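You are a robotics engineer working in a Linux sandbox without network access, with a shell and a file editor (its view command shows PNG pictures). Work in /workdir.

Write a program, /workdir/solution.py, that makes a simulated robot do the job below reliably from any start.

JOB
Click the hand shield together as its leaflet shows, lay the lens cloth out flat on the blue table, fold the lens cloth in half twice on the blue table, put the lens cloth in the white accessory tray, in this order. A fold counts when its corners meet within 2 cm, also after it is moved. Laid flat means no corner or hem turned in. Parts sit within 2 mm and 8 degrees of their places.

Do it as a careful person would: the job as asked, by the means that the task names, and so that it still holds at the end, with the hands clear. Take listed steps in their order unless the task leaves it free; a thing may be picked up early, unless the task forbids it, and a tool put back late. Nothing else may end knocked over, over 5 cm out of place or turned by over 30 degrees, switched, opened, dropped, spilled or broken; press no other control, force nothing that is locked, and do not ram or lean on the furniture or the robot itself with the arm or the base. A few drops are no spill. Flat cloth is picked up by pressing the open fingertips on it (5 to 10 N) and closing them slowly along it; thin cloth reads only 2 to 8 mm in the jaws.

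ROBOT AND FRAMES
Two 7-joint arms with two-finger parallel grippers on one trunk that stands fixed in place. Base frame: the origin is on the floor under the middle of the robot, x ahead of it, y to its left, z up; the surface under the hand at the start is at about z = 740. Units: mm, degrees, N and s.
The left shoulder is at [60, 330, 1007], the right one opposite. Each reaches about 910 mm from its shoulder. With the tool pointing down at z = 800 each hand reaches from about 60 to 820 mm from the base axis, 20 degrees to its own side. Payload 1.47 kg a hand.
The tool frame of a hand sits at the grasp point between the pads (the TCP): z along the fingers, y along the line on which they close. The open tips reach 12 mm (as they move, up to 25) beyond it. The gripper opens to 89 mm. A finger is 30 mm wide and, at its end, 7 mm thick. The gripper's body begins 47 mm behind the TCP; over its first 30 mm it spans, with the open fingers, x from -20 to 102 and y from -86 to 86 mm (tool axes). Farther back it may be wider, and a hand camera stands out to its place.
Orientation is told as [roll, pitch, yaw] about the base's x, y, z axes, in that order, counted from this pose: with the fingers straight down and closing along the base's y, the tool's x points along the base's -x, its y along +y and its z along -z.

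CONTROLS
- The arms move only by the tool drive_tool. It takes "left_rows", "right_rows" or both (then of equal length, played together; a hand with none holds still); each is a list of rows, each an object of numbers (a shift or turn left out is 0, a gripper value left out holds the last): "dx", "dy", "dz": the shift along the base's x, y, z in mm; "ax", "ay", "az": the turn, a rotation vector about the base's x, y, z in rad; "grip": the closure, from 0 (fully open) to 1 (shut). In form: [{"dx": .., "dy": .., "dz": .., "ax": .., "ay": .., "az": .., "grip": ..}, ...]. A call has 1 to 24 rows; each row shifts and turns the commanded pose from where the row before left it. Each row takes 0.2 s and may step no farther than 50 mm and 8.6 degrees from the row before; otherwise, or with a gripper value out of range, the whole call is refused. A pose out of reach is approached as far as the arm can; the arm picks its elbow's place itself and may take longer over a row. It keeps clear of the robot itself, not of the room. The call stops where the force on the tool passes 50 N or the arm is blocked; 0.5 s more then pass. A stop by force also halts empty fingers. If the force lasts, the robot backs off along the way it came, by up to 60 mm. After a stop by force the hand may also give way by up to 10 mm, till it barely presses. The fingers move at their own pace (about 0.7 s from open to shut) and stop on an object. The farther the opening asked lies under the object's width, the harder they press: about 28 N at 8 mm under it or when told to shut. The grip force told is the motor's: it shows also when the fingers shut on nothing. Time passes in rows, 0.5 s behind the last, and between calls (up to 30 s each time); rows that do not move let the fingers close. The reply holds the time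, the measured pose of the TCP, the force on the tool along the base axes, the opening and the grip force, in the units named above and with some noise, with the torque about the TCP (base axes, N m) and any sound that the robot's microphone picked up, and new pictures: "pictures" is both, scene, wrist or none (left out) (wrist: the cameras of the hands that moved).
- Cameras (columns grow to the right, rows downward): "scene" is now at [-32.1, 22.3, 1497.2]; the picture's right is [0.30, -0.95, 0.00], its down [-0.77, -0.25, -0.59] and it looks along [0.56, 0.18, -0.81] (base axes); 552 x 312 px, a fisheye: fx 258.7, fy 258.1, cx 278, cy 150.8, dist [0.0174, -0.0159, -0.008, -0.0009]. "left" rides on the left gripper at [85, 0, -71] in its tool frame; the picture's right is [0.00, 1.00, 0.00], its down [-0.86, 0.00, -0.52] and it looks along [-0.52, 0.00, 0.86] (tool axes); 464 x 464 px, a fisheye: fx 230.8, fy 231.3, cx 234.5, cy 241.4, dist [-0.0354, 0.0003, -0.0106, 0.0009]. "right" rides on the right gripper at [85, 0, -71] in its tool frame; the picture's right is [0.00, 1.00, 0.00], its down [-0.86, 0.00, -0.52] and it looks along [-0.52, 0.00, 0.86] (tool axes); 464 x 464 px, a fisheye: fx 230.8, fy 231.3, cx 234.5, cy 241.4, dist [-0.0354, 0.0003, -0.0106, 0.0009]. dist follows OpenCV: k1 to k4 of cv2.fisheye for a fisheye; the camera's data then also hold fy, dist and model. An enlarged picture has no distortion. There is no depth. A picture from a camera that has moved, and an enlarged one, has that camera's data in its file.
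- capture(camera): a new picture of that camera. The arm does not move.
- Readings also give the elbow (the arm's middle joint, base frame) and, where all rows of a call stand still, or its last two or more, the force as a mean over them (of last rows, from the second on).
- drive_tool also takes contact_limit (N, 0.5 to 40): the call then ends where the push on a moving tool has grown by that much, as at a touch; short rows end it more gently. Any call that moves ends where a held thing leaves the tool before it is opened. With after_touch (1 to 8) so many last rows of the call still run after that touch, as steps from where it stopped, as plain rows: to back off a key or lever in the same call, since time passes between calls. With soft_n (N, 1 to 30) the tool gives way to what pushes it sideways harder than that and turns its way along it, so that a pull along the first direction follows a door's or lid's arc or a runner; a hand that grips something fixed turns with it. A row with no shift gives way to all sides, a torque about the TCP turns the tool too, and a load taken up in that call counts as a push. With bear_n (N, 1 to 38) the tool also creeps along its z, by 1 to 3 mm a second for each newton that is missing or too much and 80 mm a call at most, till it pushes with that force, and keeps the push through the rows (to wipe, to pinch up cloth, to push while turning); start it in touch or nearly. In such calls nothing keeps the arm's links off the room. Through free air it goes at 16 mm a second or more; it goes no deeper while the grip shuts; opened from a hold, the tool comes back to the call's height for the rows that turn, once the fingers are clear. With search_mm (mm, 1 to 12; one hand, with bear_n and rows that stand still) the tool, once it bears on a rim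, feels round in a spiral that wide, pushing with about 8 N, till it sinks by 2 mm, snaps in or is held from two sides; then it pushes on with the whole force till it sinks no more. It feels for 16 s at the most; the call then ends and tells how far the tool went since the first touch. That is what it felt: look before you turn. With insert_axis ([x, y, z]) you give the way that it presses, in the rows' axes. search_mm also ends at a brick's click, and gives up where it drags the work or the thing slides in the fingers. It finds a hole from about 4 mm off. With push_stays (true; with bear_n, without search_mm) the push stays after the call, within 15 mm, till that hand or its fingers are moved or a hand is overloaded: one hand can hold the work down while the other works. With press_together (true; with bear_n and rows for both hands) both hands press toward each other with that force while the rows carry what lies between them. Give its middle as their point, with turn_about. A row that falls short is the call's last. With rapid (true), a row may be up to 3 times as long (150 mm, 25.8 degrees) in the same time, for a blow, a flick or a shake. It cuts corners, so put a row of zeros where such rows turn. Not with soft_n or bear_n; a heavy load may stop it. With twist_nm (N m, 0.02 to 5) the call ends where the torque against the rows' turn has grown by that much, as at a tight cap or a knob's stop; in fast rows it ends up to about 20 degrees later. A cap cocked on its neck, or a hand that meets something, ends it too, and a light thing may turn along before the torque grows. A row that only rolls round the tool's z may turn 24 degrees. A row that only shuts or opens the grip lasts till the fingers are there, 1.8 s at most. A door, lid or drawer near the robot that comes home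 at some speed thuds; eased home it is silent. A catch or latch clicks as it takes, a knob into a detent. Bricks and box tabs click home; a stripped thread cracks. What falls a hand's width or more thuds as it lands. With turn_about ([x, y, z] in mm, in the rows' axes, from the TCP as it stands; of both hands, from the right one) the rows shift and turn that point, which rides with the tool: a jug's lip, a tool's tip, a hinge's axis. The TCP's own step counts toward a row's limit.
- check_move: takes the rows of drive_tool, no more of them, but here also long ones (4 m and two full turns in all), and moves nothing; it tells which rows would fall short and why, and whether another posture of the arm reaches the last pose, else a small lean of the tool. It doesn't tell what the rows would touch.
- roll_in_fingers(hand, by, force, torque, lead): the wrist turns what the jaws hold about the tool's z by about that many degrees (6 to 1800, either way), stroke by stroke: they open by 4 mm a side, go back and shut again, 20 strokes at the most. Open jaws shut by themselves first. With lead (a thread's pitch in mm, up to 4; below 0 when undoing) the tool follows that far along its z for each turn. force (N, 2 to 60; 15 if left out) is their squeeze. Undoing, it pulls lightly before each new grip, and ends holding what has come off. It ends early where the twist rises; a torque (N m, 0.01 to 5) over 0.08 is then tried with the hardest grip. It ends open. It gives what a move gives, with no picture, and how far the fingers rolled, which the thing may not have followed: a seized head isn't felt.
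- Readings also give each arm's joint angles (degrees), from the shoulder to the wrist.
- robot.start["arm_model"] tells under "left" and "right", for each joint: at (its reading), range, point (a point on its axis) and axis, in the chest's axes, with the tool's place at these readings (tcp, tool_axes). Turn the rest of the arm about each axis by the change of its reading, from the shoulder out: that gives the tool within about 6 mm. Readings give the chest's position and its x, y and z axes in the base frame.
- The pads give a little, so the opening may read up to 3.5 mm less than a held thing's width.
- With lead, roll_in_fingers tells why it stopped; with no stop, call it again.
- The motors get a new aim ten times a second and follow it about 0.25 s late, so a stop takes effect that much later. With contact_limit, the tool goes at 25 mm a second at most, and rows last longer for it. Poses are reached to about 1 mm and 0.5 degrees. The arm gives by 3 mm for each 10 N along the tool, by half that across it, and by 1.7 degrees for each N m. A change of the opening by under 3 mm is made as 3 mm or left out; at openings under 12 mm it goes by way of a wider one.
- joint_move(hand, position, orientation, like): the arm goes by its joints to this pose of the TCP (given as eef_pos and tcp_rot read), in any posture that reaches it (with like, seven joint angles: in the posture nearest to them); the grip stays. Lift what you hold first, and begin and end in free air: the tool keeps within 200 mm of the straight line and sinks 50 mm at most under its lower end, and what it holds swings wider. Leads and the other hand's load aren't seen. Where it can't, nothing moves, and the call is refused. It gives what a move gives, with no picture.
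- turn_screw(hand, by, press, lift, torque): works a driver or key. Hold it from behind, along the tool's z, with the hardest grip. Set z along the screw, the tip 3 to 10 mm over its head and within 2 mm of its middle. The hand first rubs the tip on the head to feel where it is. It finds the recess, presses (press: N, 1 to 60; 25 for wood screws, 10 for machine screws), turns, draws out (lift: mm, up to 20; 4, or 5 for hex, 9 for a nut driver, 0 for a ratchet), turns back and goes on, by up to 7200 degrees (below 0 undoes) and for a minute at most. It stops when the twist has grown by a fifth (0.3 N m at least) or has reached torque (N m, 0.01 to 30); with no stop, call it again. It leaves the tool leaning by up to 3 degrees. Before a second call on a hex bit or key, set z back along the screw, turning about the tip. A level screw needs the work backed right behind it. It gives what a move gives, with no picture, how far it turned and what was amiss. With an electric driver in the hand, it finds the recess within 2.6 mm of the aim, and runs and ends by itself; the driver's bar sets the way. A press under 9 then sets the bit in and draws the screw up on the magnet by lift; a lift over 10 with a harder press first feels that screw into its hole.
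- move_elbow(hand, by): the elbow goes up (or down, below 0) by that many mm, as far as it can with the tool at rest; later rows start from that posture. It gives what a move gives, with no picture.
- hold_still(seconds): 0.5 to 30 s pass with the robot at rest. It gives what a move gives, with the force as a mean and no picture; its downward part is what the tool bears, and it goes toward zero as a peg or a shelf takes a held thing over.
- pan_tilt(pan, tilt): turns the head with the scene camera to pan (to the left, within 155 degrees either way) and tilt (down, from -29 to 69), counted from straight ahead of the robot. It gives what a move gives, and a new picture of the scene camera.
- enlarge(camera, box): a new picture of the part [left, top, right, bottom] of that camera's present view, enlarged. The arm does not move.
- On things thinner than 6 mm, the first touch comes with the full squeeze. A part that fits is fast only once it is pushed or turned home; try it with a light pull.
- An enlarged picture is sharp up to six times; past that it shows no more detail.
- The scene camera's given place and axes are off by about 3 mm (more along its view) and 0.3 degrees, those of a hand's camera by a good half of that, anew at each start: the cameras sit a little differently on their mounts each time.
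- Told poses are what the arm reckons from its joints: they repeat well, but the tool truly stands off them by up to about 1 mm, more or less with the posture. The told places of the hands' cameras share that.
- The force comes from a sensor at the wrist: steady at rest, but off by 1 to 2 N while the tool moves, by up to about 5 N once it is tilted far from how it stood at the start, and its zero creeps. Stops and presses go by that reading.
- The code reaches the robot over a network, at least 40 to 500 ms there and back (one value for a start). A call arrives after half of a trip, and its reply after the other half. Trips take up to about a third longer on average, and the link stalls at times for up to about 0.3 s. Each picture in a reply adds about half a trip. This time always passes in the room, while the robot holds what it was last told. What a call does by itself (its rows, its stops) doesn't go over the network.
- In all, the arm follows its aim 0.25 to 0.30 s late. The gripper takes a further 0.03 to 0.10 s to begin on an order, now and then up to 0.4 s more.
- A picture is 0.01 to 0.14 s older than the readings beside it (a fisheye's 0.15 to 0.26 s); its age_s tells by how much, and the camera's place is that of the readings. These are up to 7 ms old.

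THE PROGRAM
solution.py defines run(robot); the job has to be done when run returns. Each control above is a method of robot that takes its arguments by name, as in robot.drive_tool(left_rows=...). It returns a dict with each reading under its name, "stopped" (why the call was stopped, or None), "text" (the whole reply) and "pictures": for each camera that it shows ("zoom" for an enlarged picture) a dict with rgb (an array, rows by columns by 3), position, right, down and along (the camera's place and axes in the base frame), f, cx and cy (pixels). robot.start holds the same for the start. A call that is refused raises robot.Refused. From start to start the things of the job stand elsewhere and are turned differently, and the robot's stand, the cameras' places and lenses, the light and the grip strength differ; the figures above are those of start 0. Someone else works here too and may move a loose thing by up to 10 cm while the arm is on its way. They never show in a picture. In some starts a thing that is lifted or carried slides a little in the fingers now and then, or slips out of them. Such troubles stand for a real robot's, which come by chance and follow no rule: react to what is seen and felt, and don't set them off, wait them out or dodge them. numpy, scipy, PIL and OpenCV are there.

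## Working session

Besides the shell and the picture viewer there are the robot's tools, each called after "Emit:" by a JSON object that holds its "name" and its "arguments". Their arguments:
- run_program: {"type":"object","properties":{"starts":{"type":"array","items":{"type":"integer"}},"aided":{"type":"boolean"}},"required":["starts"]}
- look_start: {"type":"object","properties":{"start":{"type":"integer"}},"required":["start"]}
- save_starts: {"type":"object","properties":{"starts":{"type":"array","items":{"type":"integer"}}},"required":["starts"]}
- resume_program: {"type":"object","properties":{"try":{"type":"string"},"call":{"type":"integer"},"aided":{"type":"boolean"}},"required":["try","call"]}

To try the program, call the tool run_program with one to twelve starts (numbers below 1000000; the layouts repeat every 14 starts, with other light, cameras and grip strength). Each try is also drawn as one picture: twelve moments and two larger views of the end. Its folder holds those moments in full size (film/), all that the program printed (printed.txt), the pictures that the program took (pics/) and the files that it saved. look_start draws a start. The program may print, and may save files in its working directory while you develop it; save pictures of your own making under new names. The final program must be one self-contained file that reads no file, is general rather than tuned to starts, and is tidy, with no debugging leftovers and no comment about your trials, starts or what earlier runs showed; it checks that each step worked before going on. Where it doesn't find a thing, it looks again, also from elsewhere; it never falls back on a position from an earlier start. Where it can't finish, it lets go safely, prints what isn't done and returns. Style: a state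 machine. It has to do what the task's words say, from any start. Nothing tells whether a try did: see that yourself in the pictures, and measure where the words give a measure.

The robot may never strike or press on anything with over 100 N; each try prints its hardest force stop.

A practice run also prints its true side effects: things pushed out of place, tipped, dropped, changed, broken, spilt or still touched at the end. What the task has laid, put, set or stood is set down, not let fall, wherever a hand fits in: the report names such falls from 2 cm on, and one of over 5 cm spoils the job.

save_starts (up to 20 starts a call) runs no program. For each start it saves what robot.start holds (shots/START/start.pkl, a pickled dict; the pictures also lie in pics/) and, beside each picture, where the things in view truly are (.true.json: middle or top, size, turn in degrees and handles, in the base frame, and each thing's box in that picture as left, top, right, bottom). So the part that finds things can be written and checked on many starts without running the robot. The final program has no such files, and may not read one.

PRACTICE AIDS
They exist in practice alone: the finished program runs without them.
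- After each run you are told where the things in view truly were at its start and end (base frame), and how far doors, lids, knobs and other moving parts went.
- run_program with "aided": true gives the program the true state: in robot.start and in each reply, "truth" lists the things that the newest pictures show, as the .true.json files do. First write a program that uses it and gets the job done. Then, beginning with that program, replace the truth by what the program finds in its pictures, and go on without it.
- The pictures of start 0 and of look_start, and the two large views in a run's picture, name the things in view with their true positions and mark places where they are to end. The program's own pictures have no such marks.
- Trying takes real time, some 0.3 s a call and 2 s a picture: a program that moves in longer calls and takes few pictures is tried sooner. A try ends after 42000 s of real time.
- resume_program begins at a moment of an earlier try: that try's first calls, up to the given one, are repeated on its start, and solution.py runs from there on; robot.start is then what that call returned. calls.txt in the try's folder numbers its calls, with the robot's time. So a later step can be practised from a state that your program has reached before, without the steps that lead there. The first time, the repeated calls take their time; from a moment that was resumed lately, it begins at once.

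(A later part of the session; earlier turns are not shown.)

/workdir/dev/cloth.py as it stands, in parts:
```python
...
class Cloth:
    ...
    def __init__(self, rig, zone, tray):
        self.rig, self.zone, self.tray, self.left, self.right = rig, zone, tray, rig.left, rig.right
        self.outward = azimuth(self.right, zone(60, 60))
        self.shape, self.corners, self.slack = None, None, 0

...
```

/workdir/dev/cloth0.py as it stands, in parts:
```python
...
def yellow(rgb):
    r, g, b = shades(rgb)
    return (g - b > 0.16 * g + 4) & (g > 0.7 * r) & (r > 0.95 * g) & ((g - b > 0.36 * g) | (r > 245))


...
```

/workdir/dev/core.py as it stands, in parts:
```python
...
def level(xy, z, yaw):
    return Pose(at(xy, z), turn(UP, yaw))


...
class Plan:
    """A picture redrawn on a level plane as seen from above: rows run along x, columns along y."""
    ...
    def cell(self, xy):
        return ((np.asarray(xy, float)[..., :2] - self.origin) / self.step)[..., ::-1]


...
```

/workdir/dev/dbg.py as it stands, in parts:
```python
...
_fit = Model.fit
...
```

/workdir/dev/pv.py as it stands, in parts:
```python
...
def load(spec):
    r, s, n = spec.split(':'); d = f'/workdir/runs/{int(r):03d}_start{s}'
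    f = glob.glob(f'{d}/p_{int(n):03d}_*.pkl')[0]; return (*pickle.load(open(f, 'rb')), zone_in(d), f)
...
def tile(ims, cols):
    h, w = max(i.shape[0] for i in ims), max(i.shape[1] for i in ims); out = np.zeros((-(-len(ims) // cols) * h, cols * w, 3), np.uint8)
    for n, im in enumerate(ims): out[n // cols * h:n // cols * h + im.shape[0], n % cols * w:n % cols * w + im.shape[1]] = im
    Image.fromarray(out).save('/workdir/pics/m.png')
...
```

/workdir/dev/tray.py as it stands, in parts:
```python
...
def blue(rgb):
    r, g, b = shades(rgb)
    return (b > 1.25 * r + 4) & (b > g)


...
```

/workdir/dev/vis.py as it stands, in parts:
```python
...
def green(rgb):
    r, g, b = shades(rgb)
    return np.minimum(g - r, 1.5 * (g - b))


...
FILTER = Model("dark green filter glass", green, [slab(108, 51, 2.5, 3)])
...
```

```bash
cd /workdir; cat dev/dbg.py dev/e25.py
```

```text
# ---- development only
import os, pickle
def log(*a):
    with open('log.txt', 'a') as f: print(*a, file=f)
def keep(name, obj):
    pickle.dump(obj, open(name + '.pkl', 'wb'))
def truth(o, name):
    for t in o.get('truth') or []:
        if t['name'] == name: return t
_note = Rig.note
def _n(self, r):
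    _note(self, r)
    s = 't%.1f' % r.get('t', -1)
    for a in self.arms:
        k = np.r_[a.position * 8, a.opening, a.axes.ravel() * 50, a.force]
        if np.abs(getattr(a, '_k', 1e9) - k).max() > 1.5:
            a._k = k
            s += f" {a.name[0]} {a.reading('eef_pos')} {a.reading('tcp_rot')} F{a.reading('wrist_force')} T{a.reading('torque')} w{a.opening}/{a.reading('grasp_force')} J{[int(j) for j in a.reading('joint angles')]}".replace(', ', ',')
    known = ('t:', 'left_', 'right_', 'chest', 'head', 'pictures', 'left joints', 'right joints', 'stops so')
    extra = [l for l in r.get('text', '').split('\n') if not l.startswith(known)]
    log(s, str(r.get('stopped') or '')[:70], ' | '.join(l[:200] for l in extra if l != r.get('stopped')))
    return r
Rig.note = _n
SEEN = {'n': 0, 'truth': None}
def _cap(self, camera):
    r = self.robot.capture(camera=camera); SEEN['truth'] = r.get('truth'); return r['pictures'][camera]
def _enl(self, camera, box):
    r = self.robot.enlarge(camera=camera, box=box); SEEN['truth'] = r.get('truth'); return r['pictures']['zoom']
Rig.capture, Rig.enlarge = _cap, _enl
_look = Arm.look
def _l(self, points=None):
    import inspect
    pic = _look(self, points); SEEN['n'] += 1
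    names = [f.function for f in inspect.stack()[1:3]]; tag = '%03d_%s' % (SEEN['n'], names[1] if names[0] in ('look_down', 'see', 'look_over') else names[0])
    keep('p_' + tag, (pic, self.position, self.axes, self.opening, SEEN['truth']))
    log('  pic', tag, *[f"{t['name'].split()[1]}{t['centre']}y{t['yaw']}t{t['tilt']}".replace('.0', '').replace(', ', ',') for t in SEEN['truth'] or [] if any(k in t['name'] for k in ('glass', 'shield'))] if LOG_PARTS else [cloth_line(SEEN['truth'])])
    return pic
Arm.look = _l
LOG_PARTS = True
_fit = Model.fit
def _f(self, pic, pose, free=(0, 1, 5), reaches=(8, 4, 2, 1.5), front=np.inf):
    import inspect
    p, s = _fit(self, pic, pose, free, reaches, front)
    if inspect.stack()[1].function != 'locate':
        d = pose.inverse() @ p; log('    fit', self.name, np.round(p.origin, 1), 'yaw %.1f' % p.yaw, 'moved', np.round(d.origin, 2), np.round(np.degrees(rotvec(d.axes)), 1), 'share %.2f' % s)
    return p, s
Model.fit = _f
_loc = Model.locate
def _lc(self, pic, *guess):
    p, s = _loc(self, pic, *guess); log('    locate', self.name, np.round(p(self.size * UP / 2), 1), 'yaw %.1f tilt %.1f share %.2f' % (p.yaw, p.tilt, s)); return p, s
Model.locate = _lc
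def cloth_line(T):
    t = next((t for t in T or [] if t['name'] == 'lens cloth'), None)
    if not t: return ''
    k = np.array(t['own_corners']); k = (k - np.r_[SEEN.get('o', (0, 0)), 740]).round().astype(int)
    D = lambda i, j: length(k[i] - k[j])
    return 'cloth %s top %d open %.2f pairs %d %d | %d %d all %d' % (str(k.tolist()).replace(', ', ','), t['top_z'] - 740, t['lies_open'], D(0, 1), D(2, 3), D(1, 2), D(3, 0), max(D(i, j) for i in range(4) for j in range(i)))
def ct(rig, tag):
    log('  ct', tag, cloth_line(rig.last.get('truth')))
def peek(rig, tag, xy, h=150):
    pic = SEEN.get('scene') or rig.capture('scene'); SEEN['scene'] = pic
    rig.enlarge('scene', box_round(pic, np.r_[square(xy, 180, TABLE), square(xy, 160, TABLE + h)])); log('  peek', tag, cloth_line(SEEN['truth']))
import traceback
def _wrap_method(cls, name, after=None):
    f = getattr(cls, name)
    def g(self, *a, **k):
        r = f(self, *a, **k); after(self, r, *a, **k); return r
    setattr(cls, name, g)
def _shape_line(self, r):
    s = '  shape t%.0f area %.2f' % (self.rig.last['t'], self.shape.area / SIDE ** 2)
    if self.corners is not None:
        s += ' rect %s size %s misfit %s' % (str(np.round(self.corners - self.zone.origin).astype(int).tolist()).replace(', ', ','), np.round(measures(self.corners)), np.round(self.shape.misfit(self.corners)))
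    log(s)
_wrap_method(Cloth, 'survey', _shape_line)
_wrap_method(Cloth, 'stretch', lambda s, r: log('  stretch', round(s.span), round(r)))
for _m in ('trail', 'comb', 'hang', 'stow'):
    _wrap_method(Cloth, _m, (lambda m: lambda s, r, *a, **k: ct(s.rig, m))(_m))
def _zone(self, r, *a):
    SEEN['o'] = self.origin; log('zone', self.origin)
_wrap_method(Zone, '__init__', _zone)
_pinch, _hem, _rub, _shut = pinch, hem_near, rub, shut
def pinch(places, opening, firmly=False):
    r = _pinch(places, opening, firmly); log('  pinch', opening, *['%s%s=%.1f/%.0f' % (a.name[0], np.round(p[:2] - SEEN.get('o', 0)).astype(int), a.opening, a.reading('grasp_force')) for a, p in places.items()]); return r
def shut(arms):
    t = arms[0].rig.last['t']; _shut(arms); log('  shut %.1fs' % (arms[0].rig.last['t'] - t), *['%s=%.1f/%.0f' % (a.name[0], a.opening, a.reading('grasp_force')) for a in arms])
def hem_near(pic, p, w):
    r = _hem(pic, p, w); log('  hem moved %.1f' % ((r - p) @ w)); return r
def rub(arm, place, opening, shift, spin=0.0):
    log('  rub', np.round(place[:2] - SEEN['o']), np.round(shift), round(spin)); return _rub(arm, place, opening, shift, spin)
def _state(name):
    f = getattr(Job, name)
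    def g(self):
        global LOG_PARTS
        LOG_PARTS = name.upper() in SHIELD_STATES
        log('==', name.upper(), 't%.0f' % self.rig.last['t'])
        try: return f(self)
        except (Trouble, self.rig.robot.Refused) as e:
            log('!!', str(e)[:150]); raise
        except Exception as e:
            log('!! CRASH', traceback.format_exc()); raise Trouble('crash')
    setattr(Job, name, g)
for _s in State:
    if _s is not State.DONE: _state(_s.name.lower())
def corner_shot(cloth, k, off):
    L, c = cloth.left, cloth.corners[k]; axes = tool(270)
    L.travel(at(c + off, TABLE + 150) - axes @ CAMERA_IN_TOOL, axes); L.look(square(c - 0.25 * np.array(off), 38, TABLE))
_cal = calibrate
def calibrate(arm):
    _cal(arm); log('calib', arm.name, np.round(arm.eye - CAMERA_IN_TOOL, 1), np.round(arm.gains, 2))
CAP = 930
import json, random
def true_k(rig):
    t = truth(rig.last, 'lens cloth')
    return None if not t else np.array(t['own_corners'], float)
def note_k(job, tag, **more):
    rig = job.rig; rig.drive({rig.left: STILL[:1]}); k = true_k(rig)
    if k is None: return
    k = k[job.ids] - np.r_[job.cloth.zone.origin, 740]; c = job.cloth.corners
    rec = dict(tag=tag, t=rig.last['t'], pic=SEEN['n'], k=k.tolist(), rect=None if c is None else (c - job.cloth.zone.origin).tolist(),
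               misfit=None if c is None else [float(m) for m in job.cloth.shape.misfit(c)], **more)
    with open('fold.jsonl', 'a') as f: print(json.dumps(rec), file=f)
    log('  K', tag, k.round().astype(int).tolist(), 'all %.0f' % max(length(a - b) for a in k for b in k), more)
class Trial(Job):
    def fold_once(self):
        rig, cloth = self.rig, self.cloth
        rig.drive({rig.left: STILL[:1]}); k = true_k(rig); c = k[:, :2].mean(0)
        self.ids = [int(np.argmax((k[:, :2] - c) @ heading(a))) for a in (-135, 135, -45, 45)]  # top near, top far, low near, low far
        note_k(self, 'flat')
        try: return Job.fold_once(self)
        finally: note_k(self, 'strip', ok=bool(cloth.halved))
    def fold_again(self):
        rig, cloth = self.rig, self.cloth
        def hang(way, v):
            cloth.both([cloth.lifted(25)], 80); rig.drive({rig.left: STILL})
            rig.left.look(square(tip_of(rig.left)[:2] + [0, 5], 60, TABLE + 15)); note_k(self, 'lifted', w=[a.opening for a in (rig.right, rig.left)], g=[a.reading('grasp_force') for a in (rig.right, rig.left)])
            cloth.both([cloth.lifted(-15)], 80)
            del cloth.hang
            r = cloth.hang(way, v); note_k(self, 'hung', w=[a.opening for a in (rig.right, rig.left)]); return r
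        cloth.hang = hang
        try: r = Job.fold_again(self)
        finally:
            cloth.__dict__.pop('hang', None); note_k(self, 'packet', ok=bool(cloth.quartered))
        corner_shot(cloth, 1, (-50, 50)); corner_shot(cloth, 3, (10, 70))
        return r
    def stow_cloth(self):
        cloth = self.cloth; how = random.Random(os.getcwd() + str(self.rig.last['t'])).choice([(27, 46), (19, 32)])
        cloth.stow = lambda: Cloth.stow(cloth, *how)
        try: Job.stow_cloth(self)
        finally: note_k(self, 'stowed', how=how, ok=self.cloth_steps == 4)
        corner_shot(cloth, 3, (20, 20))
        return State.JUDGE_CLOTH if self.rig.last['t'] < CAP - 260 else State.RETURN_TRAY
    def spread_cloth(self):
        if self.rig.last['t'] > CAP - 170: return State.RETURN_TRAY
        return Job.spread_cloth(self)
def run(robot):
    global PATIENCE
    PATIENCE = CAP
    Trial(robot).run()
```

```bash
cd /workdir/runs; for d in 040_start131 041_start142; do echo == $d; grep -v '^t[0-9]' $d/log.txt | grep -n -A25 'MAKE_ROOM' | head -40; ls $d | grep find | tail -12; done; cat ../dev/v45.py; cat ../dev/off.py | head -50
```

```text
== 040_start131
9:== MAKE_ROOM t16
10-  pic 002___init__ cloth [[563,451,1],[623,362,2],[509,255,1],[557,278,20]] top 61 open 0.20 pairs 107 56 | 156 174 all 203
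11-zone [373.39475509 173.32749071]
12-  pic 003_find cloth [[190,278,1],[250,189,2],[136,82,1],[184,105,20]] top 61 open 0.20 pairs 107 56 | 156 174 all 203
13-  pic 004_find cloth [[190,278,1],[250,189,2],[136,82,1],[184,105,20]] top 61 open 0.20 pairs 107 56 | 156 174 all 203
14-  pic 005_find cloth [[190,278,1],[250,189,2],[136,82,1],[184,105,20]] top 61 open 0.20 pairs 107 56 | 156 174 all 203
15-    fit white tray [473.1 584.  740. ] yaw -5.0 moved [ 5.71 23.19  0.  ] [0. 0. 4.] share 0.40
16-!! the tray is not in sight
17:== MAKE_ROOM t31
18-  pic 006_find cloth [[190,278,1],[250,189,2],[136,82,1],[184,105,20]] top 61 open 0.20 pairs 107 56 | 156 174 all 203
19-  pic 007_find cloth [[190,278,1],[250,189,2],[136,82,1],[184,105,20]] top 61 open 0.20 pairs 107 56 | 156 174 all 203
20-  pic 008_find cloth [[190,278,1],[250,189,2],[136,82,1],[184,105,20]] top 61 open 0.20 pairs 107 56 | 156 174 all 203
21-    fit white tray [453.5 585.9 740. ] yaw -5.3 moved [-0.54 13.55  0.  ] [ 0.   0.  10.1] share 0.41
22-!! the tray is not in sight
23:== MAKE_ROOM t41
24-  pic 009_find cloth [[190,278,1],[250,189,2],[136,82,1],[184,105,20]] top 61 open 0.20 pairs 107 56 | 156 174 all 203
25-  pic 010_find cloth [[190,278,1],[250,189,2],[136,82,1],[184,105,20]] top 61 open 0.20 pairs 107 56 | 156 174 all 203
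26-  pic 011_find cloth [[190,278,1],[250,189,2],[136,82,1],[184,105,20]] top 61 open 0.20 pairs 107 56 | 156 174 all 203
27-    fit white tray [461.4 584.9 740. ] yaw -5.1 moved [-3.16 18.17  0.  ] [0.  0.  4.9] share 0.42
28-!! the tray is not in sight
29-== RETURN_TRAY t50
30-== WITHDRAW t50
p_003_find.pkl
p_004_find.pkl
p_005_find.pkl
p_006_find.pkl
p_007_find.pkl
p_008_find.pkl
p_009_find.pkl
p_010_find.pkl
p_011_find.pkl
== 041_start142
139:== MAKE_ROOM t224
140-  pic 031___init__ cloth [[434,566,1],[471,438,1],[422,347,1],[493,382,30]] top 63 open 0.21 pairs 133 84 | 103 195 all 219
141-zone [318.16449055 323.79412352]
142-  pic 032_find cloth [[116,242,1],[153,114,1],[104,23,1],[175,58,30]] top 63 open 0.21 pairs 133 84 | 103 195 all 219
143-  pic 033_find cloth [[116,242,1],[153,114,1],[104,23,1],[175,58,30]] top 63 open 0.21 pairs 133 84 | 103 195 all 219
144-  pic 034_find cloth [[116,242,1],[153,114,1],[104,23,1],[175,58,30]] top 63 open 0.21 pairs 133 84 | 103 195 all 219
145-!! the tray is not in sight
146:== MAKE_ROOM t233
147-  pic 035_find cloth [[116,242,1],[153,114,1],[104,23,1],[175,58,30]] top 63 open 0.21 pairs 133 84 | 103 195 all 219
148-  pic 036_find cloth [[116,242,1],[153,114,1],[104,23,1],[175,58,30]] top 63 open 0.21 pairs 133 84 | 103 195 all 219
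149-  pic 037_find cloth [[116,242,1],[153,114,1],[104,23,1],[175,58,30]] top 63 open 0.21 pairs 133 84 | 103 195 all 219
150-!! the tray is not in sight
151:== MAKE_ROOM t239
152-  pic 038_find cloth [[116,242,1],[153,114,1],[104,23,1],[175,58,30]] top 63 open 0.21 pairs 133 84 | 103 195 all 219
153-  pic 039_find cloth [[116,242,1],[153,114,1],[104,23,1],[175,58,30]] top 63 open 0.21 pairs 133 84 | 103 195 all 219
154-  pic 040_find cloth [[116,242,1],[153,114,1],[104,23,1],[175,58,30]] top 63 open 0.21 pairs 133 84 | 103 195 all 219
155-!! the tray is not in sight
156-== RETURN_TRAY t245
157-== WITHDRAW t245
p_015_find.pkl
p_020_find.pkl
p_024_find.pkl
p_032_find.pkl
p_033_find.pkl
p_034_find.pkl
p_035_find.pkl
p_036_find.pkl
p_037_find.pkl
p_038_find.pkl
p_039_find.pkl
p_040_find.pkl
import sys
from pv import *
ims=[]
for spec in sys.argv[2:]:
    pic,pos,axes,op,T,o,f=load(spec); im=np.ascontiguousarray(pic['rgb']).copy(); K=corners_of(T)
    if K is not None:
        for i,k in enumerate(K):
            q=project(pic,k).astype(int); cv2.circle(im,tuple(map(int,q)),3,[(255,0,0),(0,160,0),(0,0,255),(200,0,200)][i],1)
    h,w=im.shape[:2]; s=520/max(h,w); im=cv2.resize(im,(int(w*s),int(h*s)),interpolation=cv2.INTER_AREA)
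    cv2.putText(im,spec,(3,14),0,0.5,(0,0,0),1); ims.append(im)
tile(ims,int(sys.argv[1]))
import json, glob, sys, pickle
from PIL import Image
from core import *
def load(path):
    p = json.load(open(path.replace('.png', '.json')))
    for k in ('position', 'right', 'down', 'along', 'dist'):
        if k in p: p[k] = np.array(p[k])
    p['rgb'] = np.array(Image.open(path).convert('RGB'))
    return p
def grid(plan, every=10, ref=(0, 0)):
    im = plan.rgb.copy()
    for x in np.arange(math.ceil((plan.x.min() - ref[0]) / every) * every, plan.x.max() - ref[0], every):
        r = int(round((x + ref[0] - plan.origin[0]) / plan.step)); im[r, ::4] = (0, 255, 0); cv2.putText(im, str(int(x)), (0, r), 0, .35, (255, 255, 255))
    for y in np.arange(math.ceil((plan.y.min() - ref[1]) / every) * every, plan.y.max() - ref[1], every):
        c = int(round((y + ref[1] - plan.origin[1]) / plan.step)); im[::4, c] = (0, 255, 0); cv2.putText(im, str(int(y)), (c, 10), 0, .35, (255, 255, 255))
    return im
def tile(ims, cols, out='/workdir/pics/m.png'):
    ims = [np.dstack([i] * 3) if i.ndim == 2 else i for i in ims]
    h = max(i.shape[0] for i in ims); w = max(i.shape[1] for i in ims)
    W = np.zeros((h * ((len(ims) + cols - 1) // cols), w * min(cols, len(ims)), 3), np.uint8)
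    for k, i in enumerate(ims): W[k // cols * h:k // cols * h + i.shape[0], k % cols * w:k % cols * w + i.shape[1]] = i
    Image.fromarray(W).save(out)
```

```bash
cd /workdir/dev; cat pv.py | head -40; python3 v45.py 3 40:131:3 40:131:4 40:131:5 41:142:32 41:142:33 41:142:34
```

```text
# plan views of saved looks: pv.py cols half step  run:start:picnum[@u,v] ...
import sys, glob, pickle, re; sys.path[:0] = ['/workdir', '/workdir/dev']
import solution as S; S.log = lambda *a: None
from solution import *
from PIL import Image
np.set_printoptions(suppress=True, precision=1, linewidth=200)
def zone_in(d):
    for l in open(d + '/log.txt'):
        if l.startswith('zone'): return np.array([float(x) for x in re.findall(r'[-\d.]+', l)])
    k = int(d.split('start')[-1]) % 14
    return np.array((320, 322.5) if k in (0, 2, 3, 6, 9, 10) else (370, 122.5) if k in (7, 11) else (370, 172.5))
def load(spec):
    r, s, n = spec.split(':'); d = f'/workdir/runs/{int(r):03d}_start{s}'
    f = glob.glob(f'{d}/p_{int(n):03d}_*.pkl')[0]; return (*pickle.load(open(f, 'rb')), zone_in(d), f)
def corners_of(T):
    t = next((t for t in T or [] if t['name'] == 'lens cloth'), None)
    return None if t is None else np.array(t['own_corners'])
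def view(spec, half, step, mark=True):
    spec, _, c = spec.partition('@'); pic, pos, axes, op, T, o, f = load(spec)
    if c == 'raw': im = cv2.resize(pic['rgb'], (int(2 * half / step) + 1,) * 2); P = None
    else:
        c = o + [float(x) for x in c.split(',')] if c else on_plane(pic, np.array(pic['rgb'].shape[1::-1]) / 2, TABLE)[:2] if pic.get('model') != 'fisheye' else o + [160, 170]
        P = Plan(pic, c, half, TABLE + 2, step); im = P.rgb.copy()
    K = corners_of(T)
    if mark and K is not None and P:
        for i, k in enumerate(K):
            q = P.cell(on_plane(pic, project(pic, k), TABLE + 2)).astype(int); cv2.circle(im, tuple(map(int, q)), 2, [(255, 0, 0), (0, 160, 0), (0, 0, 255), (200, 0, 200)][i], -1)
    if P: im = np.ascontiguousarray(im[::-1, ::-1])
    cv2.putText(im, spec, (3, 14), 0, 0.45, (0, 0, 0), 1); return im
def tile(ims, cols):
    h, w = max(i.shape[0] for i in ims), max(i.shape[1] for i in ims); out = np.zeros((-(-len(ims) // cols) * h, cols * w, 3), np.uint8)
    for n, im in enumerate(ims): out[n // cols * h:n // cols * h + im.shape[0], n % cols * w:n % cols * w + im.shape[1]] = im
    Image.fromarray(out).save('/workdir/pics/m.png')
if __name__ == '__main__':
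    tile([view(s, float(sys.argv[2]), float(sys.argv[3])) for s in sys.argv[4:]], int(sys.argv[1]))
```

View /workdir/pics/m.png

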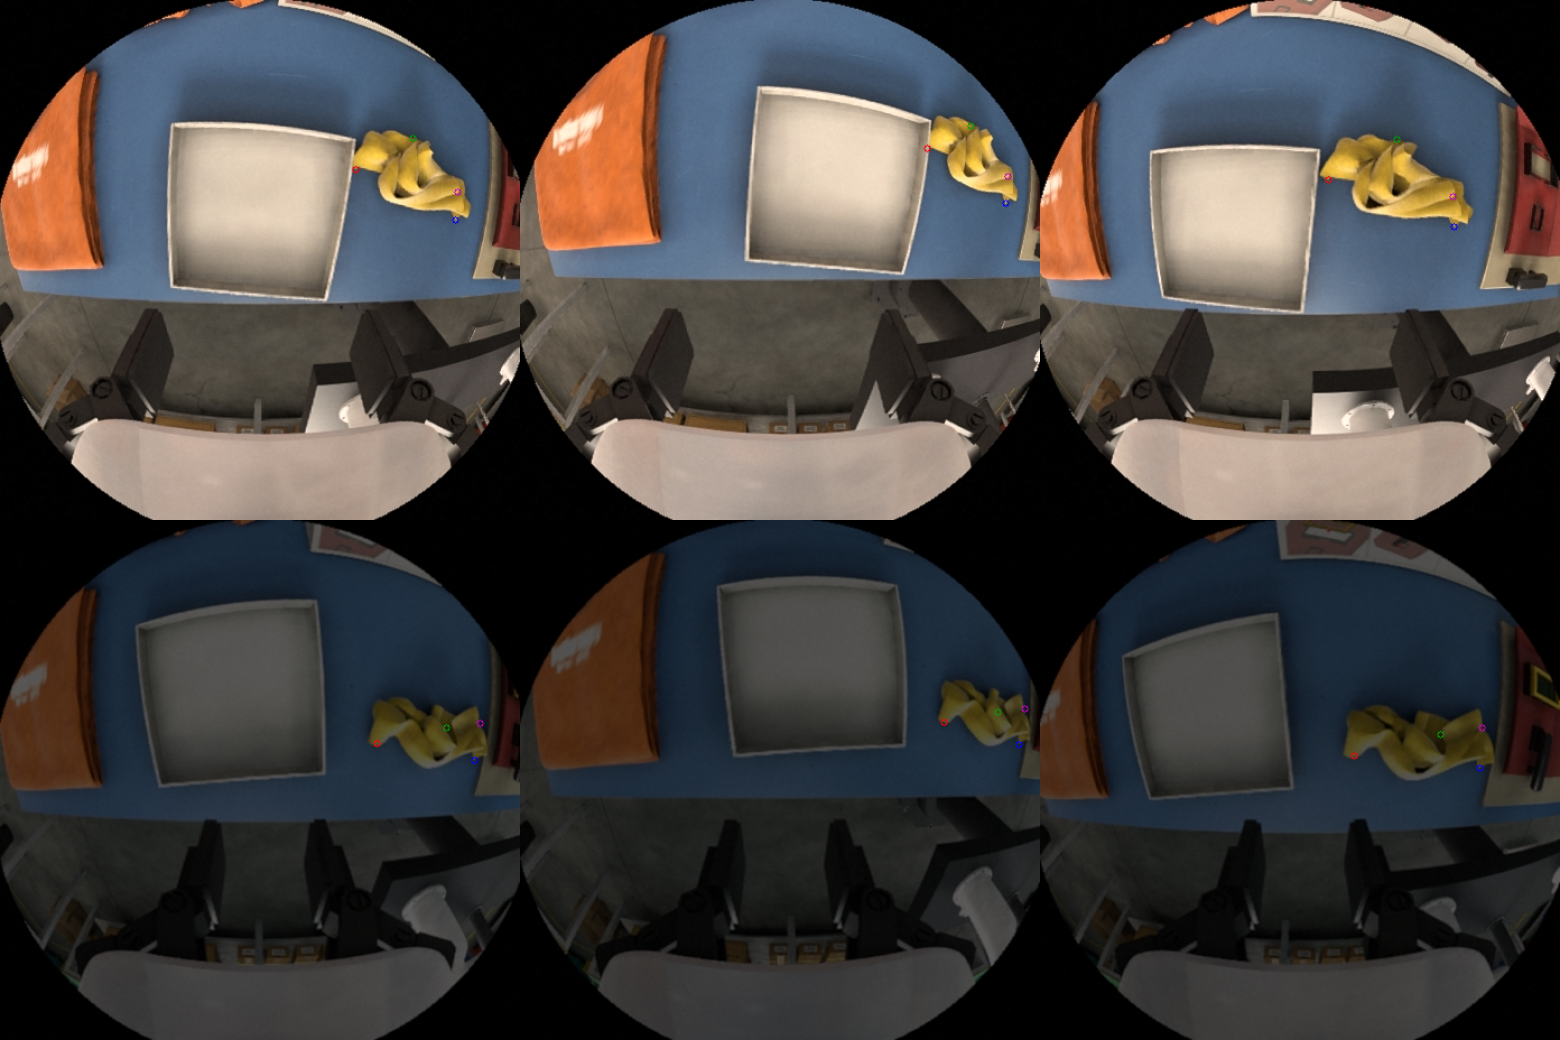

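```bash
cd /workdir/dev; ls ../shots | wc -l; cat > v47.py <<'E'
from pv import *
rows=[]
for d in sorted(glob.glob('/workdir/runs/04[01]_start*')):
    fs=sorted(glob.glob(d+'/p_*__init__.pkl'))
    if not fs: continue
    pic=pickle.load(open(fs[0],'rb'))[0]; rgb=pic['rgb']
    body=rgb[395:440,150:320].reshape(-1,3).mean(0)
    bl=blue(rgb); bl[270:]=False; ye=yellow(rgb); ye[270:]=False
    f0=sorted(glob.glob(d+'/pics/*left.png'))
    b0=np.array(Image.open(f0[0]).convert('RGB'))[395:440,150:320].reshape(-1,3).mean(0) if f0 else 0
    print(d[-12:], 'body0', np.round(b0), 'body', body.round(), 'table', np.median(rgb[bl],0), 'cloth', np.median(rgb[ye],0), 'ratio %.2f'%(np.median(rgb[bl],0)[2]/body[2]))
E
python3 v47.py
```

```text
21
040_start124 body0 [191. 194. 190.] body [206. 203. 201.] table [ 88. 122. 162.] cloth [209. 184.  78.] ratio 0.80
040_start125 body0 [206. 210. 206.] body [201. 201. 196.] table [ 94. 132. 172.] cloth [198.5 177.   77. ] ratio 0.88
040_start126 body0 [197. 198. 188.] body [175. 171. 162.] table [ 83. 116. 152.] cloth [204. 176.  66.] ratio 0.94
040_start127 body0 [222. 224. 218.] body [213. 206. 196.] table [104. 137. 171.] cloth [228. 198.  92.] ratio 0.87
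040_start128 body0 [223. 228. 227.] body [224. 225. 224.] table [108. 153. 206.] cloth [229. 198.  92.] ratio 0.92
040_start129 body0 [226. 221. 213.] body [241. 226. 216.] table [132. 168. 210.] cloth [253. 229. 111.] ratio 0.97
040_start130 body0 [226. 228. 224.] body [192. 192. 189.] table [ 87. 122. 161.] cloth [193. 169.  71.] ratio 0.85
040_start131 body0 [210. 196. 180.] body [207. 186. 170.] table [ 82. 104. 130.] cloth [206. 163.  60.] ratio 0.76
040_start132 body0 [227. 230. 222.] body [212. 212. 206.] table [108. 150. 193.] cloth [231. 200.  89.] ratio 0.94
040_start133 body0 [236. 236. 234.] body [205. 202. 200.] table [108. 146. 187.] cloth [240. 210.  98.] ratio 0.93
040_start134 body0 [222. 226. 229.] body [198. 198. 199.] table [ 88. 120. 157.] cloth [200. 175.  80.] ratio 0.79
040_start135 body0 [210. 207. 196.] body [216. 209. 198.] table [ 99. 136. 172.] cloth [233. 204.  90.] ratio 0.87
041_start136 body0 [205. 198. 193.] body [200. 196. 195.] table [103. 140. 184.] cloth [246. 214.  96.] ratio 0.94
041_start138 body0 [226. 221. 213.] body [253. 249. 246.] table [113. 151. 195.] cloth [251. 215.  98.] ratio 0.79
041_start139 body0 [230. 230. 222.] body [240. 234. 236.] table [ 99. 136. 180.] cloth [223. 193.  83.] ratio 0.76
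041_start140 body0 [197. 205. 204.] body [209. 207. 212.] table [101. 142. 192.] cloth [237. 206.  92.] ratio 0.91
041_start141 body0 [194. 205. 214.] body [229. 221. 217.] table [102. 137. 177.] cloth [235. 195.  82.] ratio 0.82
041_start142 body0 [67. 69. 68.] body [65. 65. 64.] table [26. 41. 57.] cloth [66. 57. 19.] ratio 0.89
041_start143 body0 [219. 221. 220.] body [220. 212. 204.] table [125. 158. 200.] cloth [255. 229. 117.] ratio 0.98
041_start144 body0 [198. 207. 211.] body [228. 221. 218.] table [114. 149. 191.] cloth [237. 200.  90.] ratio 0.87
041_start145 body0 [229. 235. 238.] body [252. 251. 250.] table [114. 154. 202.] cloth [255. 224. 103.] ratio 0.81
041_start146 body0 [231. 226. 209.] body [250. 247. 251.] table [122. 166. 223.] cloth [243. 206. 103.] ratio 0.89
041_start147 body0 [211. 211. 212.] body [212. 208. 208.] table [110. 148. 193.] cloth [248. 214. 103.] ratio 0.93
```

```bash
cd /workdir/dev; cat > v48.py <<'E'
from pv import *
seen={}
for d in sorted(glob.glob('/workdir/runs/0*_start*')):
    s=int(d.split('start')[-1])
    if s in seen: continue
    r=[]
    for c in ('left','right','scene'):
        f0=sorted(glob.glob(d+f'/pics/*{c}.png'))
        if not f0: r.append(None); continue
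        im=np.array(Image.open(f0[0]).convert('RGB'))
        r.append(im[395:440,150:320].reshape(-1,3).mean(0).round().astype(int).tolist() if c!='scene' else int(np.percentile(im.max(2),80)))
    seen[s]=r
for s,r in sorted(seen.items()):
    if any(x is not None and (np.mean(x)<175 or np.mean(x)>240) for x in r[:2]) or (r[2] and r[2]<130): print(s,r)
print(len(seen), np.percentile([r[2] for r in seen.values() if r[2]],[0,10,50,90,100]))
E
python3 v48.py; ls ../shots
```

```text
8 [[248, 245, 243], [202, 193, 184], 201]
11 [[225, 228, 225], [138, 145, 142], 185]
42 [[188, 195, 190], [151, 155, 151], 193]
64 [[203, 210, 208], [166, 162, 159], 224]
81 [[219, 221, 219], [169, 173, 173], 237]
111 [[245, 246, 245], [246, 244, 242], 213]
115 [[238, 245, 250], [240, 243, 246], 231]
130 [[226, 228, 224], [244, 244, 239], 252]
140 [[197, 205, 204], [168, 169, 169], 214]
142 [[67, 69, 68], [191, 204, 208], 233]
144 [[198, 207, 211], [164, 167, 169], 205]
93 [165.  193.2 221.  246.8 254. ]
0
1
10
11
12
13
14
1400
1410
15
2
24
28
3
38
4
5
6
7
8
9
```

```bash
cd /workdir/runs; for s in 136 138 143; do echo "== $s"; grep -v '^t[0-9]' 041_start$s/log.txt | sed '/MAKE_ROOM/,$d' | cut -c1-230 | grep -n -B7 -A8 'has slid' | head -60; done | cut -c1-210 | head -120
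```

```text
== 136
36-    locate dark green filter glass [482.6  19.9 788.8] yaw 89.1 tilt 4.3 share 0.96
37-  pic 007_find cover[599,208,760]y-90t0 green[560,12,759]y-90t0 cover[480,12,759]y-90t0 glass[355,-69,753]y83t8 shield[374,258,764]y22t90 shield[552,208,766]y-90t0 leaflet[803,402,873]y-91t0
38-    locate dark green filter glass [559.8  11.3 756.4] yaw 89.7 tilt 0.5 share 0.96
39-== PICK_PART t53
40-== LINE_UP t61
41-  pic 008_size_up cover[599,208,760]y-90t0 green[497,209,805]y-90t1 cover[480,12,759]y-90t0 glass[355,-69,753]y83t8 shield[374,258,764]y22t90 shield[552,208,766]y-90t0 leaflet[803,402,873]y-91t0
42-    fit dark green filter glass [496.7 208.6 803.7] yaw -90.3 moved [-0.58  0.2   3.88] [-0.   0.9 -0. ] share 0.87
43:!! the part has slid in the fingers
44-== CLEAR_HANDS t64
45-== SURVEY_BOARD t74
46-  pic 009_survey cover[599,208,760]y-90t0 green[559,12,759]y-90t0 cover[480,12,759]y-90t0 glass[355,-69,753]y83t8 shield[374,258,764]y22t90 shield[552,208,766]y-90t0
47-    fit red shell [552.6 206.7 754.3] yaw -0.5 moved [-4.32  0.56  0.  ] [ 0.   0.  -0.5] share 0.99
48-    fit red shell [558.7 206.7 754.3] yaw 179.4 moved [-1.7  -0.55  0.  ] [ 0.   0.  -0.6] share 0.90
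49-    fit window holder [598.  206.5 754.3] yaw -90.5 moved [-0.11 -0.62  0.  ] [0. 0. 0.] share 0.97
50-    fit grip socket [499.9 207.2 754.3] yaw -0.5 moved [ 1.29 -0.04  0.  ] [0. 0. 0.] share 1.00
51-    fit window holder [505.7 207.3 754.3] yaw 89.4 moved [-0.    7.01  0.  ] [0. 0. 0.] share 0.01
--
59-    locate dark green filter glass [477.    7.2 760.6] yaw 89.6 tilt 0.0 share 0.94
60-  pic 011_find cover[599,208,760]y-90t0 green[559,12,759]y-90t0 cover[480,12,759]y-90t0 glass[355,-69,753]y83t8 shield[374,258,764]y22t90 shield[552,208,766]y-90t0 leaflet[803,402,873]y-91t0
61-    locate dark green filter glass [559.3  11.8 756.5] yaw 89.4 tilt 0.5 share 0.98
62-== PICK_PART t84
63-== LINE_UP t92
64-  pic 012_size_up cover[599,208,760]y-90t0 green[498,208,805]y-90t1 cover[480,12,759]y-90t0 glass[355,-69,753]y83t8 shield[374,258,764]y22t90 shield[552,208,766]y-90t0 leaflet[803,402,873]y-91t0
65-    fit dark green filter glass [498.2 208.6 803.4] yaw -90.3 moved [-0.28  0.28  3.45] [-0.   1.2  0. ] share 0.85
66:!! the part has slid in the fingers
67-== CLEAR_HANDS t95
68-== SURVEY_BOARD t104
69-  pic 013_survey cover[599,208,760]y-90t0 green[560,12,759]y-90t0 cover[480,12,759]y-90t0 glass[355,-69,753]y83t8 shield[374,258,764]y22t90 shield[552,208,766]y-90t0
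70-    fit red shell [561.5 206.5 754.1] yaw 179.4 moved [-2.54 -1.34  0.  ] [ 0.   0.  -0.6] share 0.90
71-    fit red shell [553.1 206.6 754.1] yaw -0.5 moved [-5.84  1.44  0.  ] [ 0.   0.  -0.5] share 0.99
72-    fit window holder [506.9 207.1 754.1] yaw 89.4 moved [-0.03  8.61  0.  ] [0. 0. 0.] share 0.03
73-    fit grip socket [604.9 196.3 754.1] yaw 179.4 moved [10.52  9.78  0.  ] [0. 0. 0.] share 0.19
74-    fit window holder [598.9 205.  754.1] yaw -90.5 moved [ 1.22 -0.22  0.  ] [0. 0. 0.] share 0.98
== 138
36-    locate dark green filter glass [ 405.2 -164.9  739.3] yaw 72.7 tilt 3.2 share 0.77
37-  pic 007_find cover[649,61,760]y-90t0 green[610,-138,759]y-90t0 cover[530,-138,759]y-90t0 glass[420,-153,756]y-108t0 shield[434,55,771]y0t0 shield[603,60,766]y-90t0
38-    locate dark green filter glass [ 609.7 -138.5  756.5] yaw 90.3 tilt 3.3 share 0.96
39-== PICK_PART t57
40-== LINE_UP t66
41-  pic 008_size_up cover[649,61,760]y-90t0 green[549,60,804]y-90t3 cover[530,-138,759]y-90t0 glass[420,-153,756]y-108t0 shield[434,55,771]y0t0 shield[603,60,766]y-90t0 leaflet[889,263,873]y-96t0
42-    fit dark green filter glass [548.9  59.7 802.7] yaw 89.9 moved [-0.25 -0.09  3.01] [-0.   3.5 -0. ] share 0.91
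43:!! the part has slid in the fingers
44-== CLEAR_HANDS t69
45-== SURVEY_BOARD t78
46-  pic 009_survey cover[649,61,760]y-90t0 green[610,-139,759]y-90t0 cover[530,-138,759]y-90t0 glass[420,-153,756]y-108t0 shield[434,55,771]y0t0 shield[603,60,766]y-90t0
47-    fit red shell [603.3  60.3 753.6] yaw 0.1 moved [-2.95  0.03  0.  ] [0.  0.  0.1] share 0.99
48-    fit red shell [609.   60.3 753.6] yaw -179.9 moved [-2.71 -0.03  0.  ] [0.  0.  0.1] share 0.89
49-    fit window holder [649.5  60.5 753.6] yaw 90.1 moved [ 0.07 -0.16  0.  ] [0. 0. 0.] share 0.80
50-    fit grip socket [550.9  60.3 753.6] yaw 0.1 moved [1.52 0.09 0.  ] [0. 0. 0.] share 0.87
51-    fit window holder [563.   60.2 753.6] yaw -89.9 moved [0. 0. 0.] [0. 0. 0.] share 0.00
--
59-    locate dark green filter glass [ 530.6 -141.8  760. ] yaw 84.2 tilt 0.0 share 0.61
60-  pic 011_find cover[649,61,760]y-90t0 green[610,-139,759]y-90t0 cover[530,-138,759]y-90t0 glass[420,-153,756]y-108t0 shield[434,55,771]y0t0 shield[603,60,766]y-90t0
61-    locate dark green filter glass [ 610.  -139.3  756.5] yaw 90.1 tilt 3.1 share 0.92
62-== PICK_PART t89
63-== LINE_UP t97
64-  pic 012_size_up cover[649,61,760]y-90t0 green[548,62,805]y-90t3 cover[530,-138,759]y-90t0 glass[420,-153,756]y-108t0 shield[434,55,771]y0t0 shield[603,60,766]y-90t0 leaflet[889,263,873]y-96t0
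65-    fit dark green filter glass [548.4  61.3 803.8] yaw 90.3 moved [ 0.48 -0.16  2.84] [-0.  3. -0.] share 0.96
66:!! the part has slid in the fingers
67-== CLEAR_HANDS t100
68-== SURVEY_BOARD t110
69-  pic 013_survey cover[649,61,760]y-90t0 green[609,-139,759]y-90t0 cover[530,-138,759]y-90t0 glass[420,-153,756]y-108t0 shield[434,55,771]y0t0 shield[603,60,766]y-90t0
70-    fit red shell [611.3  60.  753.5] yaw -179.9 moved [-5.02 -0.75  0.  ] [0.  0.  0.1] share 0.90
71-    fit red shell [603.3  60.  753.5] yaw 0.2 moved [-2.97  0.73  0.  ] [0.  0.  0.2] share 0.99
72-    fit window holder [557.1  59.8 753.5] yaw -89.9 moved [ 0.06 -8.18  0.  ] [0. 0. 0.] share 0.03
73-    fit grip socket [654.6  47.6 753.5] yaw -179.9 moved [10.73 12.6   0.  ] [0. 0. 0.] share 0.17
74-    fit window holder [649.5  59.5 753.5] yaw 90.2 moved [-0.67 -0.17  0.  ] [0. 0. 0.] share 0.94
--
82-    locate dark green filter glass [638.1 230.4 760. ] yaw 53.8 tilt 0.0 share 0.32
83-  pic 015_find cover[649,61,760]y-90t0 green[609,-139,759]y-90t0 cover[530,-138,759]y-90t0 glass[420,-153,756]y-108t0 shield[434,55,771]y0t0 shield[603,60,766]y-90t0
84-    locate dark green filter glass [ 608.8 -139.3  756.4] yaw 90.4 tilt 3.4 share 0.96
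85-== PICK_PART t120
86-== LINE_UP t128
87-  pic 016_size_up cover[649,61,760]y-90t0 green[548,61,805]y-90t3 cover[530,-138,759]y-90t0 glass[420,-153,756]y-108t0 shield[434,55,771]y0t0 shield[603,60,766]y-90t0 leaflet[889,263,873]y-96t0
88-    fit dark green filter glass [548.6  61.2 803.5] yaw 90.0 moved [-0.03 -0.11  4.63] [-0.   3.4 -0. ] share 0.91
89:!! the part has slid in the fingers
90-== CLEAR_HANDS t131
91-== SURVEY_BOARD t140
92-  pic 017_survey cover[649,61,760]y-90t0 green[609,-139,759]y-90t0 cover[530,-138,759]y-90t0 glass[420,-153,756]y-108t0 shield[434,55,771]y0t0 shield[603,60,766]y-90t0
93-    fit red shell [605.4  60.5 753.5] yaw -179.8 moved [-2.07 -0.21  0.  ] [0.  0.  0.2] share 0.88
94-    fit red shell [603.1  60.5 753.5] yaw 0.2 moved [-0.21  0.22  0.  ] [0.  0.  0.2] share 0.99
95-    fit window holder [554.2  60.3 753.5] yaw -89.8 moved [ 0.03 -5.18  0.  ] [0. 0. 0.] share 0.01
96-    fit grip socket [655.7  55.4 753.5] yaw -179.8 moved [3.62 5.33 0.  ] [0. 0. 0.] share 0.19
97-    fit window holder [649.3  60.2 753.5] yaw 90.2 moved [-0.46 -0.25  0.  ] [0. 0. 0.] share 0.73
--
105-    locate dark green filter glass [ 527.2 -141.2  760.2] yaw 89.8 tilt 0.0 share 0.92
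106-  pic 019_find cover[649,61,760]y-90t0 green[609,-139,759]y-90t0 cover[530,-138,759]y-90t0 glass[420,-153,756]y-108t0 shield[434,55,771]y0t0 shield[603,60,766]y-90t0
107-    locate dark green filter glass [ 608.6 -139.3  756.5] yaw 90.5 tilt 3.1 share 0.96
108-== PICK_PART t151
109-== LINE_UP t158
110-  pic 020_size_up cover[649,61,760]y-90t0 green[549,61,805]y-90t3 cover[530,-138,759]y-90t0 glass[420,-153,756]y-108t0 shield[434,55,771]y0t0 shield[603,60,766]y-90t0 leaflet[889,263,873]y-96t0
111-    fit dark green filter glass [548.6  60.6 803.2] yaw 90.4 moved [ 0.31 -0.19  3.99] [-0.   3.1 -0. ] share 0.93
112:!! the part has slid in the fingers
113-== CLEAR_HANDS t162
== 143
36-    locate dark green filter glass [499.5 181.4 754. ] yaw 90.7 tilt 15.6 share 0.58
37-  pic 007_find cover[600,207,760]y-90t0 green[560,12,759]y-90t0 cover[480,12,759]y-90t0 glass[374,-32,756]y-180t0 shield[384,205,771]y0t0 shield[553,208,766]y-90t0 leaflet[821,439,873]y-86t0
38-    locate dark green filter glass [559.9  12.7 755.4] yaw 89.9 tilt 0.5 share 0.92
39-== PICK_PART t49
40-== LINE_UP t55
41-  pic 008_size_up cover[600,207,760]y-90t0 green[499,208,806]y-91t1 cover[480,12,759]y-90t0 glass[374,-32,756]y-180t0 shield[384,205,771]y0t0 shield[553,208,766]y-90t0 leaflet[821,439,873]y-86t0
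42-    fit dark green filter glass [497.9 209.  804.5] yaw -90.7 moved [-0.17 -0.18  4.02] [-0.  -0.1  0. ] share 0.95
43:!! the part has slid in the fingers
44-== CLEAR_HANDS t58
45-== SURVEY_BOARD t66
46-  pic 009_survey cover[600,207,760]y-90t0 green[560,12,759]y-90t0 cover[480,12,759]y-90t0 glass[374,-32,756]y-180t0 shield[384,205,771]y0t0 shield[553,208,766]y-90t0
47-    fit red shell [557.8 210.4 752.9] yaw -179.9 moved [-3.79  0.51  0.  ] [0.  0.  0.1] share 0.90
48-    fit red shell [551.1 210.4 752.9] yaw 0.1 moved [-2.84 -0.54  0.  ] [0.  0.  0.1] share 0.99
49-    fit window holder [504.4 210.3 752.9] yaw 90.1 moved [0.   7.31 0.  ] [0. 0. 0.] share 0.01
50-    fit grip socket [603.5 210.6 752.9] yaw -179.9 moved [ 8.3  -0.09  0.  ] [0. 0. 0.] share 0.17
51-    fit window holder [597.2 210.3 752.9] yaw -89.9 moved [0.1  0.05 0.  ] [0. 0. 0.] share 0.91
--
59-    locate dark green filter glass [526.8 357.4 788.7] yaw 82.7 tilt 16.5 share 0.52
60-  pic 011_find cover[600,207,760]y-90t0 green[560,12,759]y-90t0 cover[480,12,759]y-90t0 glass[374,-32,756]y-180t0 shield[384,205,771]y0t0 shield[553,208,766]y-90t0 leaflet[821,439,873]y-86t0
61-    locate dark green filter glass [559.2  12.4 755.4] yaw 89.7 tilt 0.5 share 0.92
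62-== PICK_PART t76
63-== LINE_UP t83
64-  pic 012_size_up cover[600,207,760]y-90t0 green[499,208,805]y-90t0 cover[480,12,759]y-90t0 glass[374,-32,756]y-180t0 shield[384,205,771]y0t0 shield[553,208,766]y-90t0 leaflet[821,439,873]y-86t0
65-    fit dark green filter glass [498.4 208.7 803.6] yaw -90.3 moved [-0.42 -0.1   3.33] [ 0.  -0.1  0. ] share 0.98
```

```bash
cd /workdir/dev; cat > v49.py <<'E'
from pv import *
ims=[]
for spec in sys.argv[1:]:
    pic,pos,axes,op,T,o,f=load(spec); t=next(t for t in T if 'green' in t['name']); c=np.array(t['centre'],float)
    P=Plan(pic,c,(36,66),c[2]+1.5,0.2); im=P.rgb.copy()
    pose=level(c,c[2]+1.5,t['yaw'])
    q=P.cell(pose([[54,25.5,0],[54,-25.5,0],[-54,-25.5,0],[-54,25.5,0]])).astype(np.int32)
    g=green(P.rgb); g2=np.clip(g*4+100,0,255).astype(np.uint8)
    im2=np.dstack([g2]*3).copy()
    for i in (im,im2): cv2.polylines(i,[q],True,(255,0,0),1)
    ims+= [im,im2]; print(spec,t['size'] if 'size' in t else t, pic['position']-c)
    for free in ((0,1,5),(0,1,2,5),range(6)):
        p,s=S._fit(FILTER,pic,level(c,c[2]-1.5,t['yaw']),free,(7,3,1.5)); print('   ',p.origin.round(1),round(p.tilt,1),round(s,2))
tile(ims,2)
E
python3 v49.py 41:136:7 41:138:7 41:143:7 41:144:7
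```

```text
41:136:7 [108.0, 51.0, 3.0] [ -2.9  -1.3 166.1]
    [559.7  11.2 757.5] 0.0 0.96
    [559.8  11.2 757. ] 0.0 0.96
    [559.8  11.3 756.9] 0.5 0.96
41:138:7 [108.0, 51.0, 3.0] [  0.3  -0.2 163.1]
    [ 609.7 -137.4  757.5] 0.0 0.95
    [ 609.8 -137.6  756.6] 0.0 0.91
    [ 609.7 -138.4  756.9] 3.2 0.96
41:143:7 [108.0, 51.0, 3.0] [ -3.5   1.2 160.6]
    [559.7  12.4 757.5] 0.0 0.89
    [559.9  12.8 755.9] 0.0 0.92
    [559.9  12.7 755.9] 0.5 0.92
41:144:7 [108.0, 51.0, 3.0] [  1.3   0.7 163.6]
    [ 609.8 -137.1  757.5] 0.0 0.83
    [ 609.8 -137.1  757.5] 0.0 0.84
    [ 609.7 -137.8  757.9] 2.8 0.87
```

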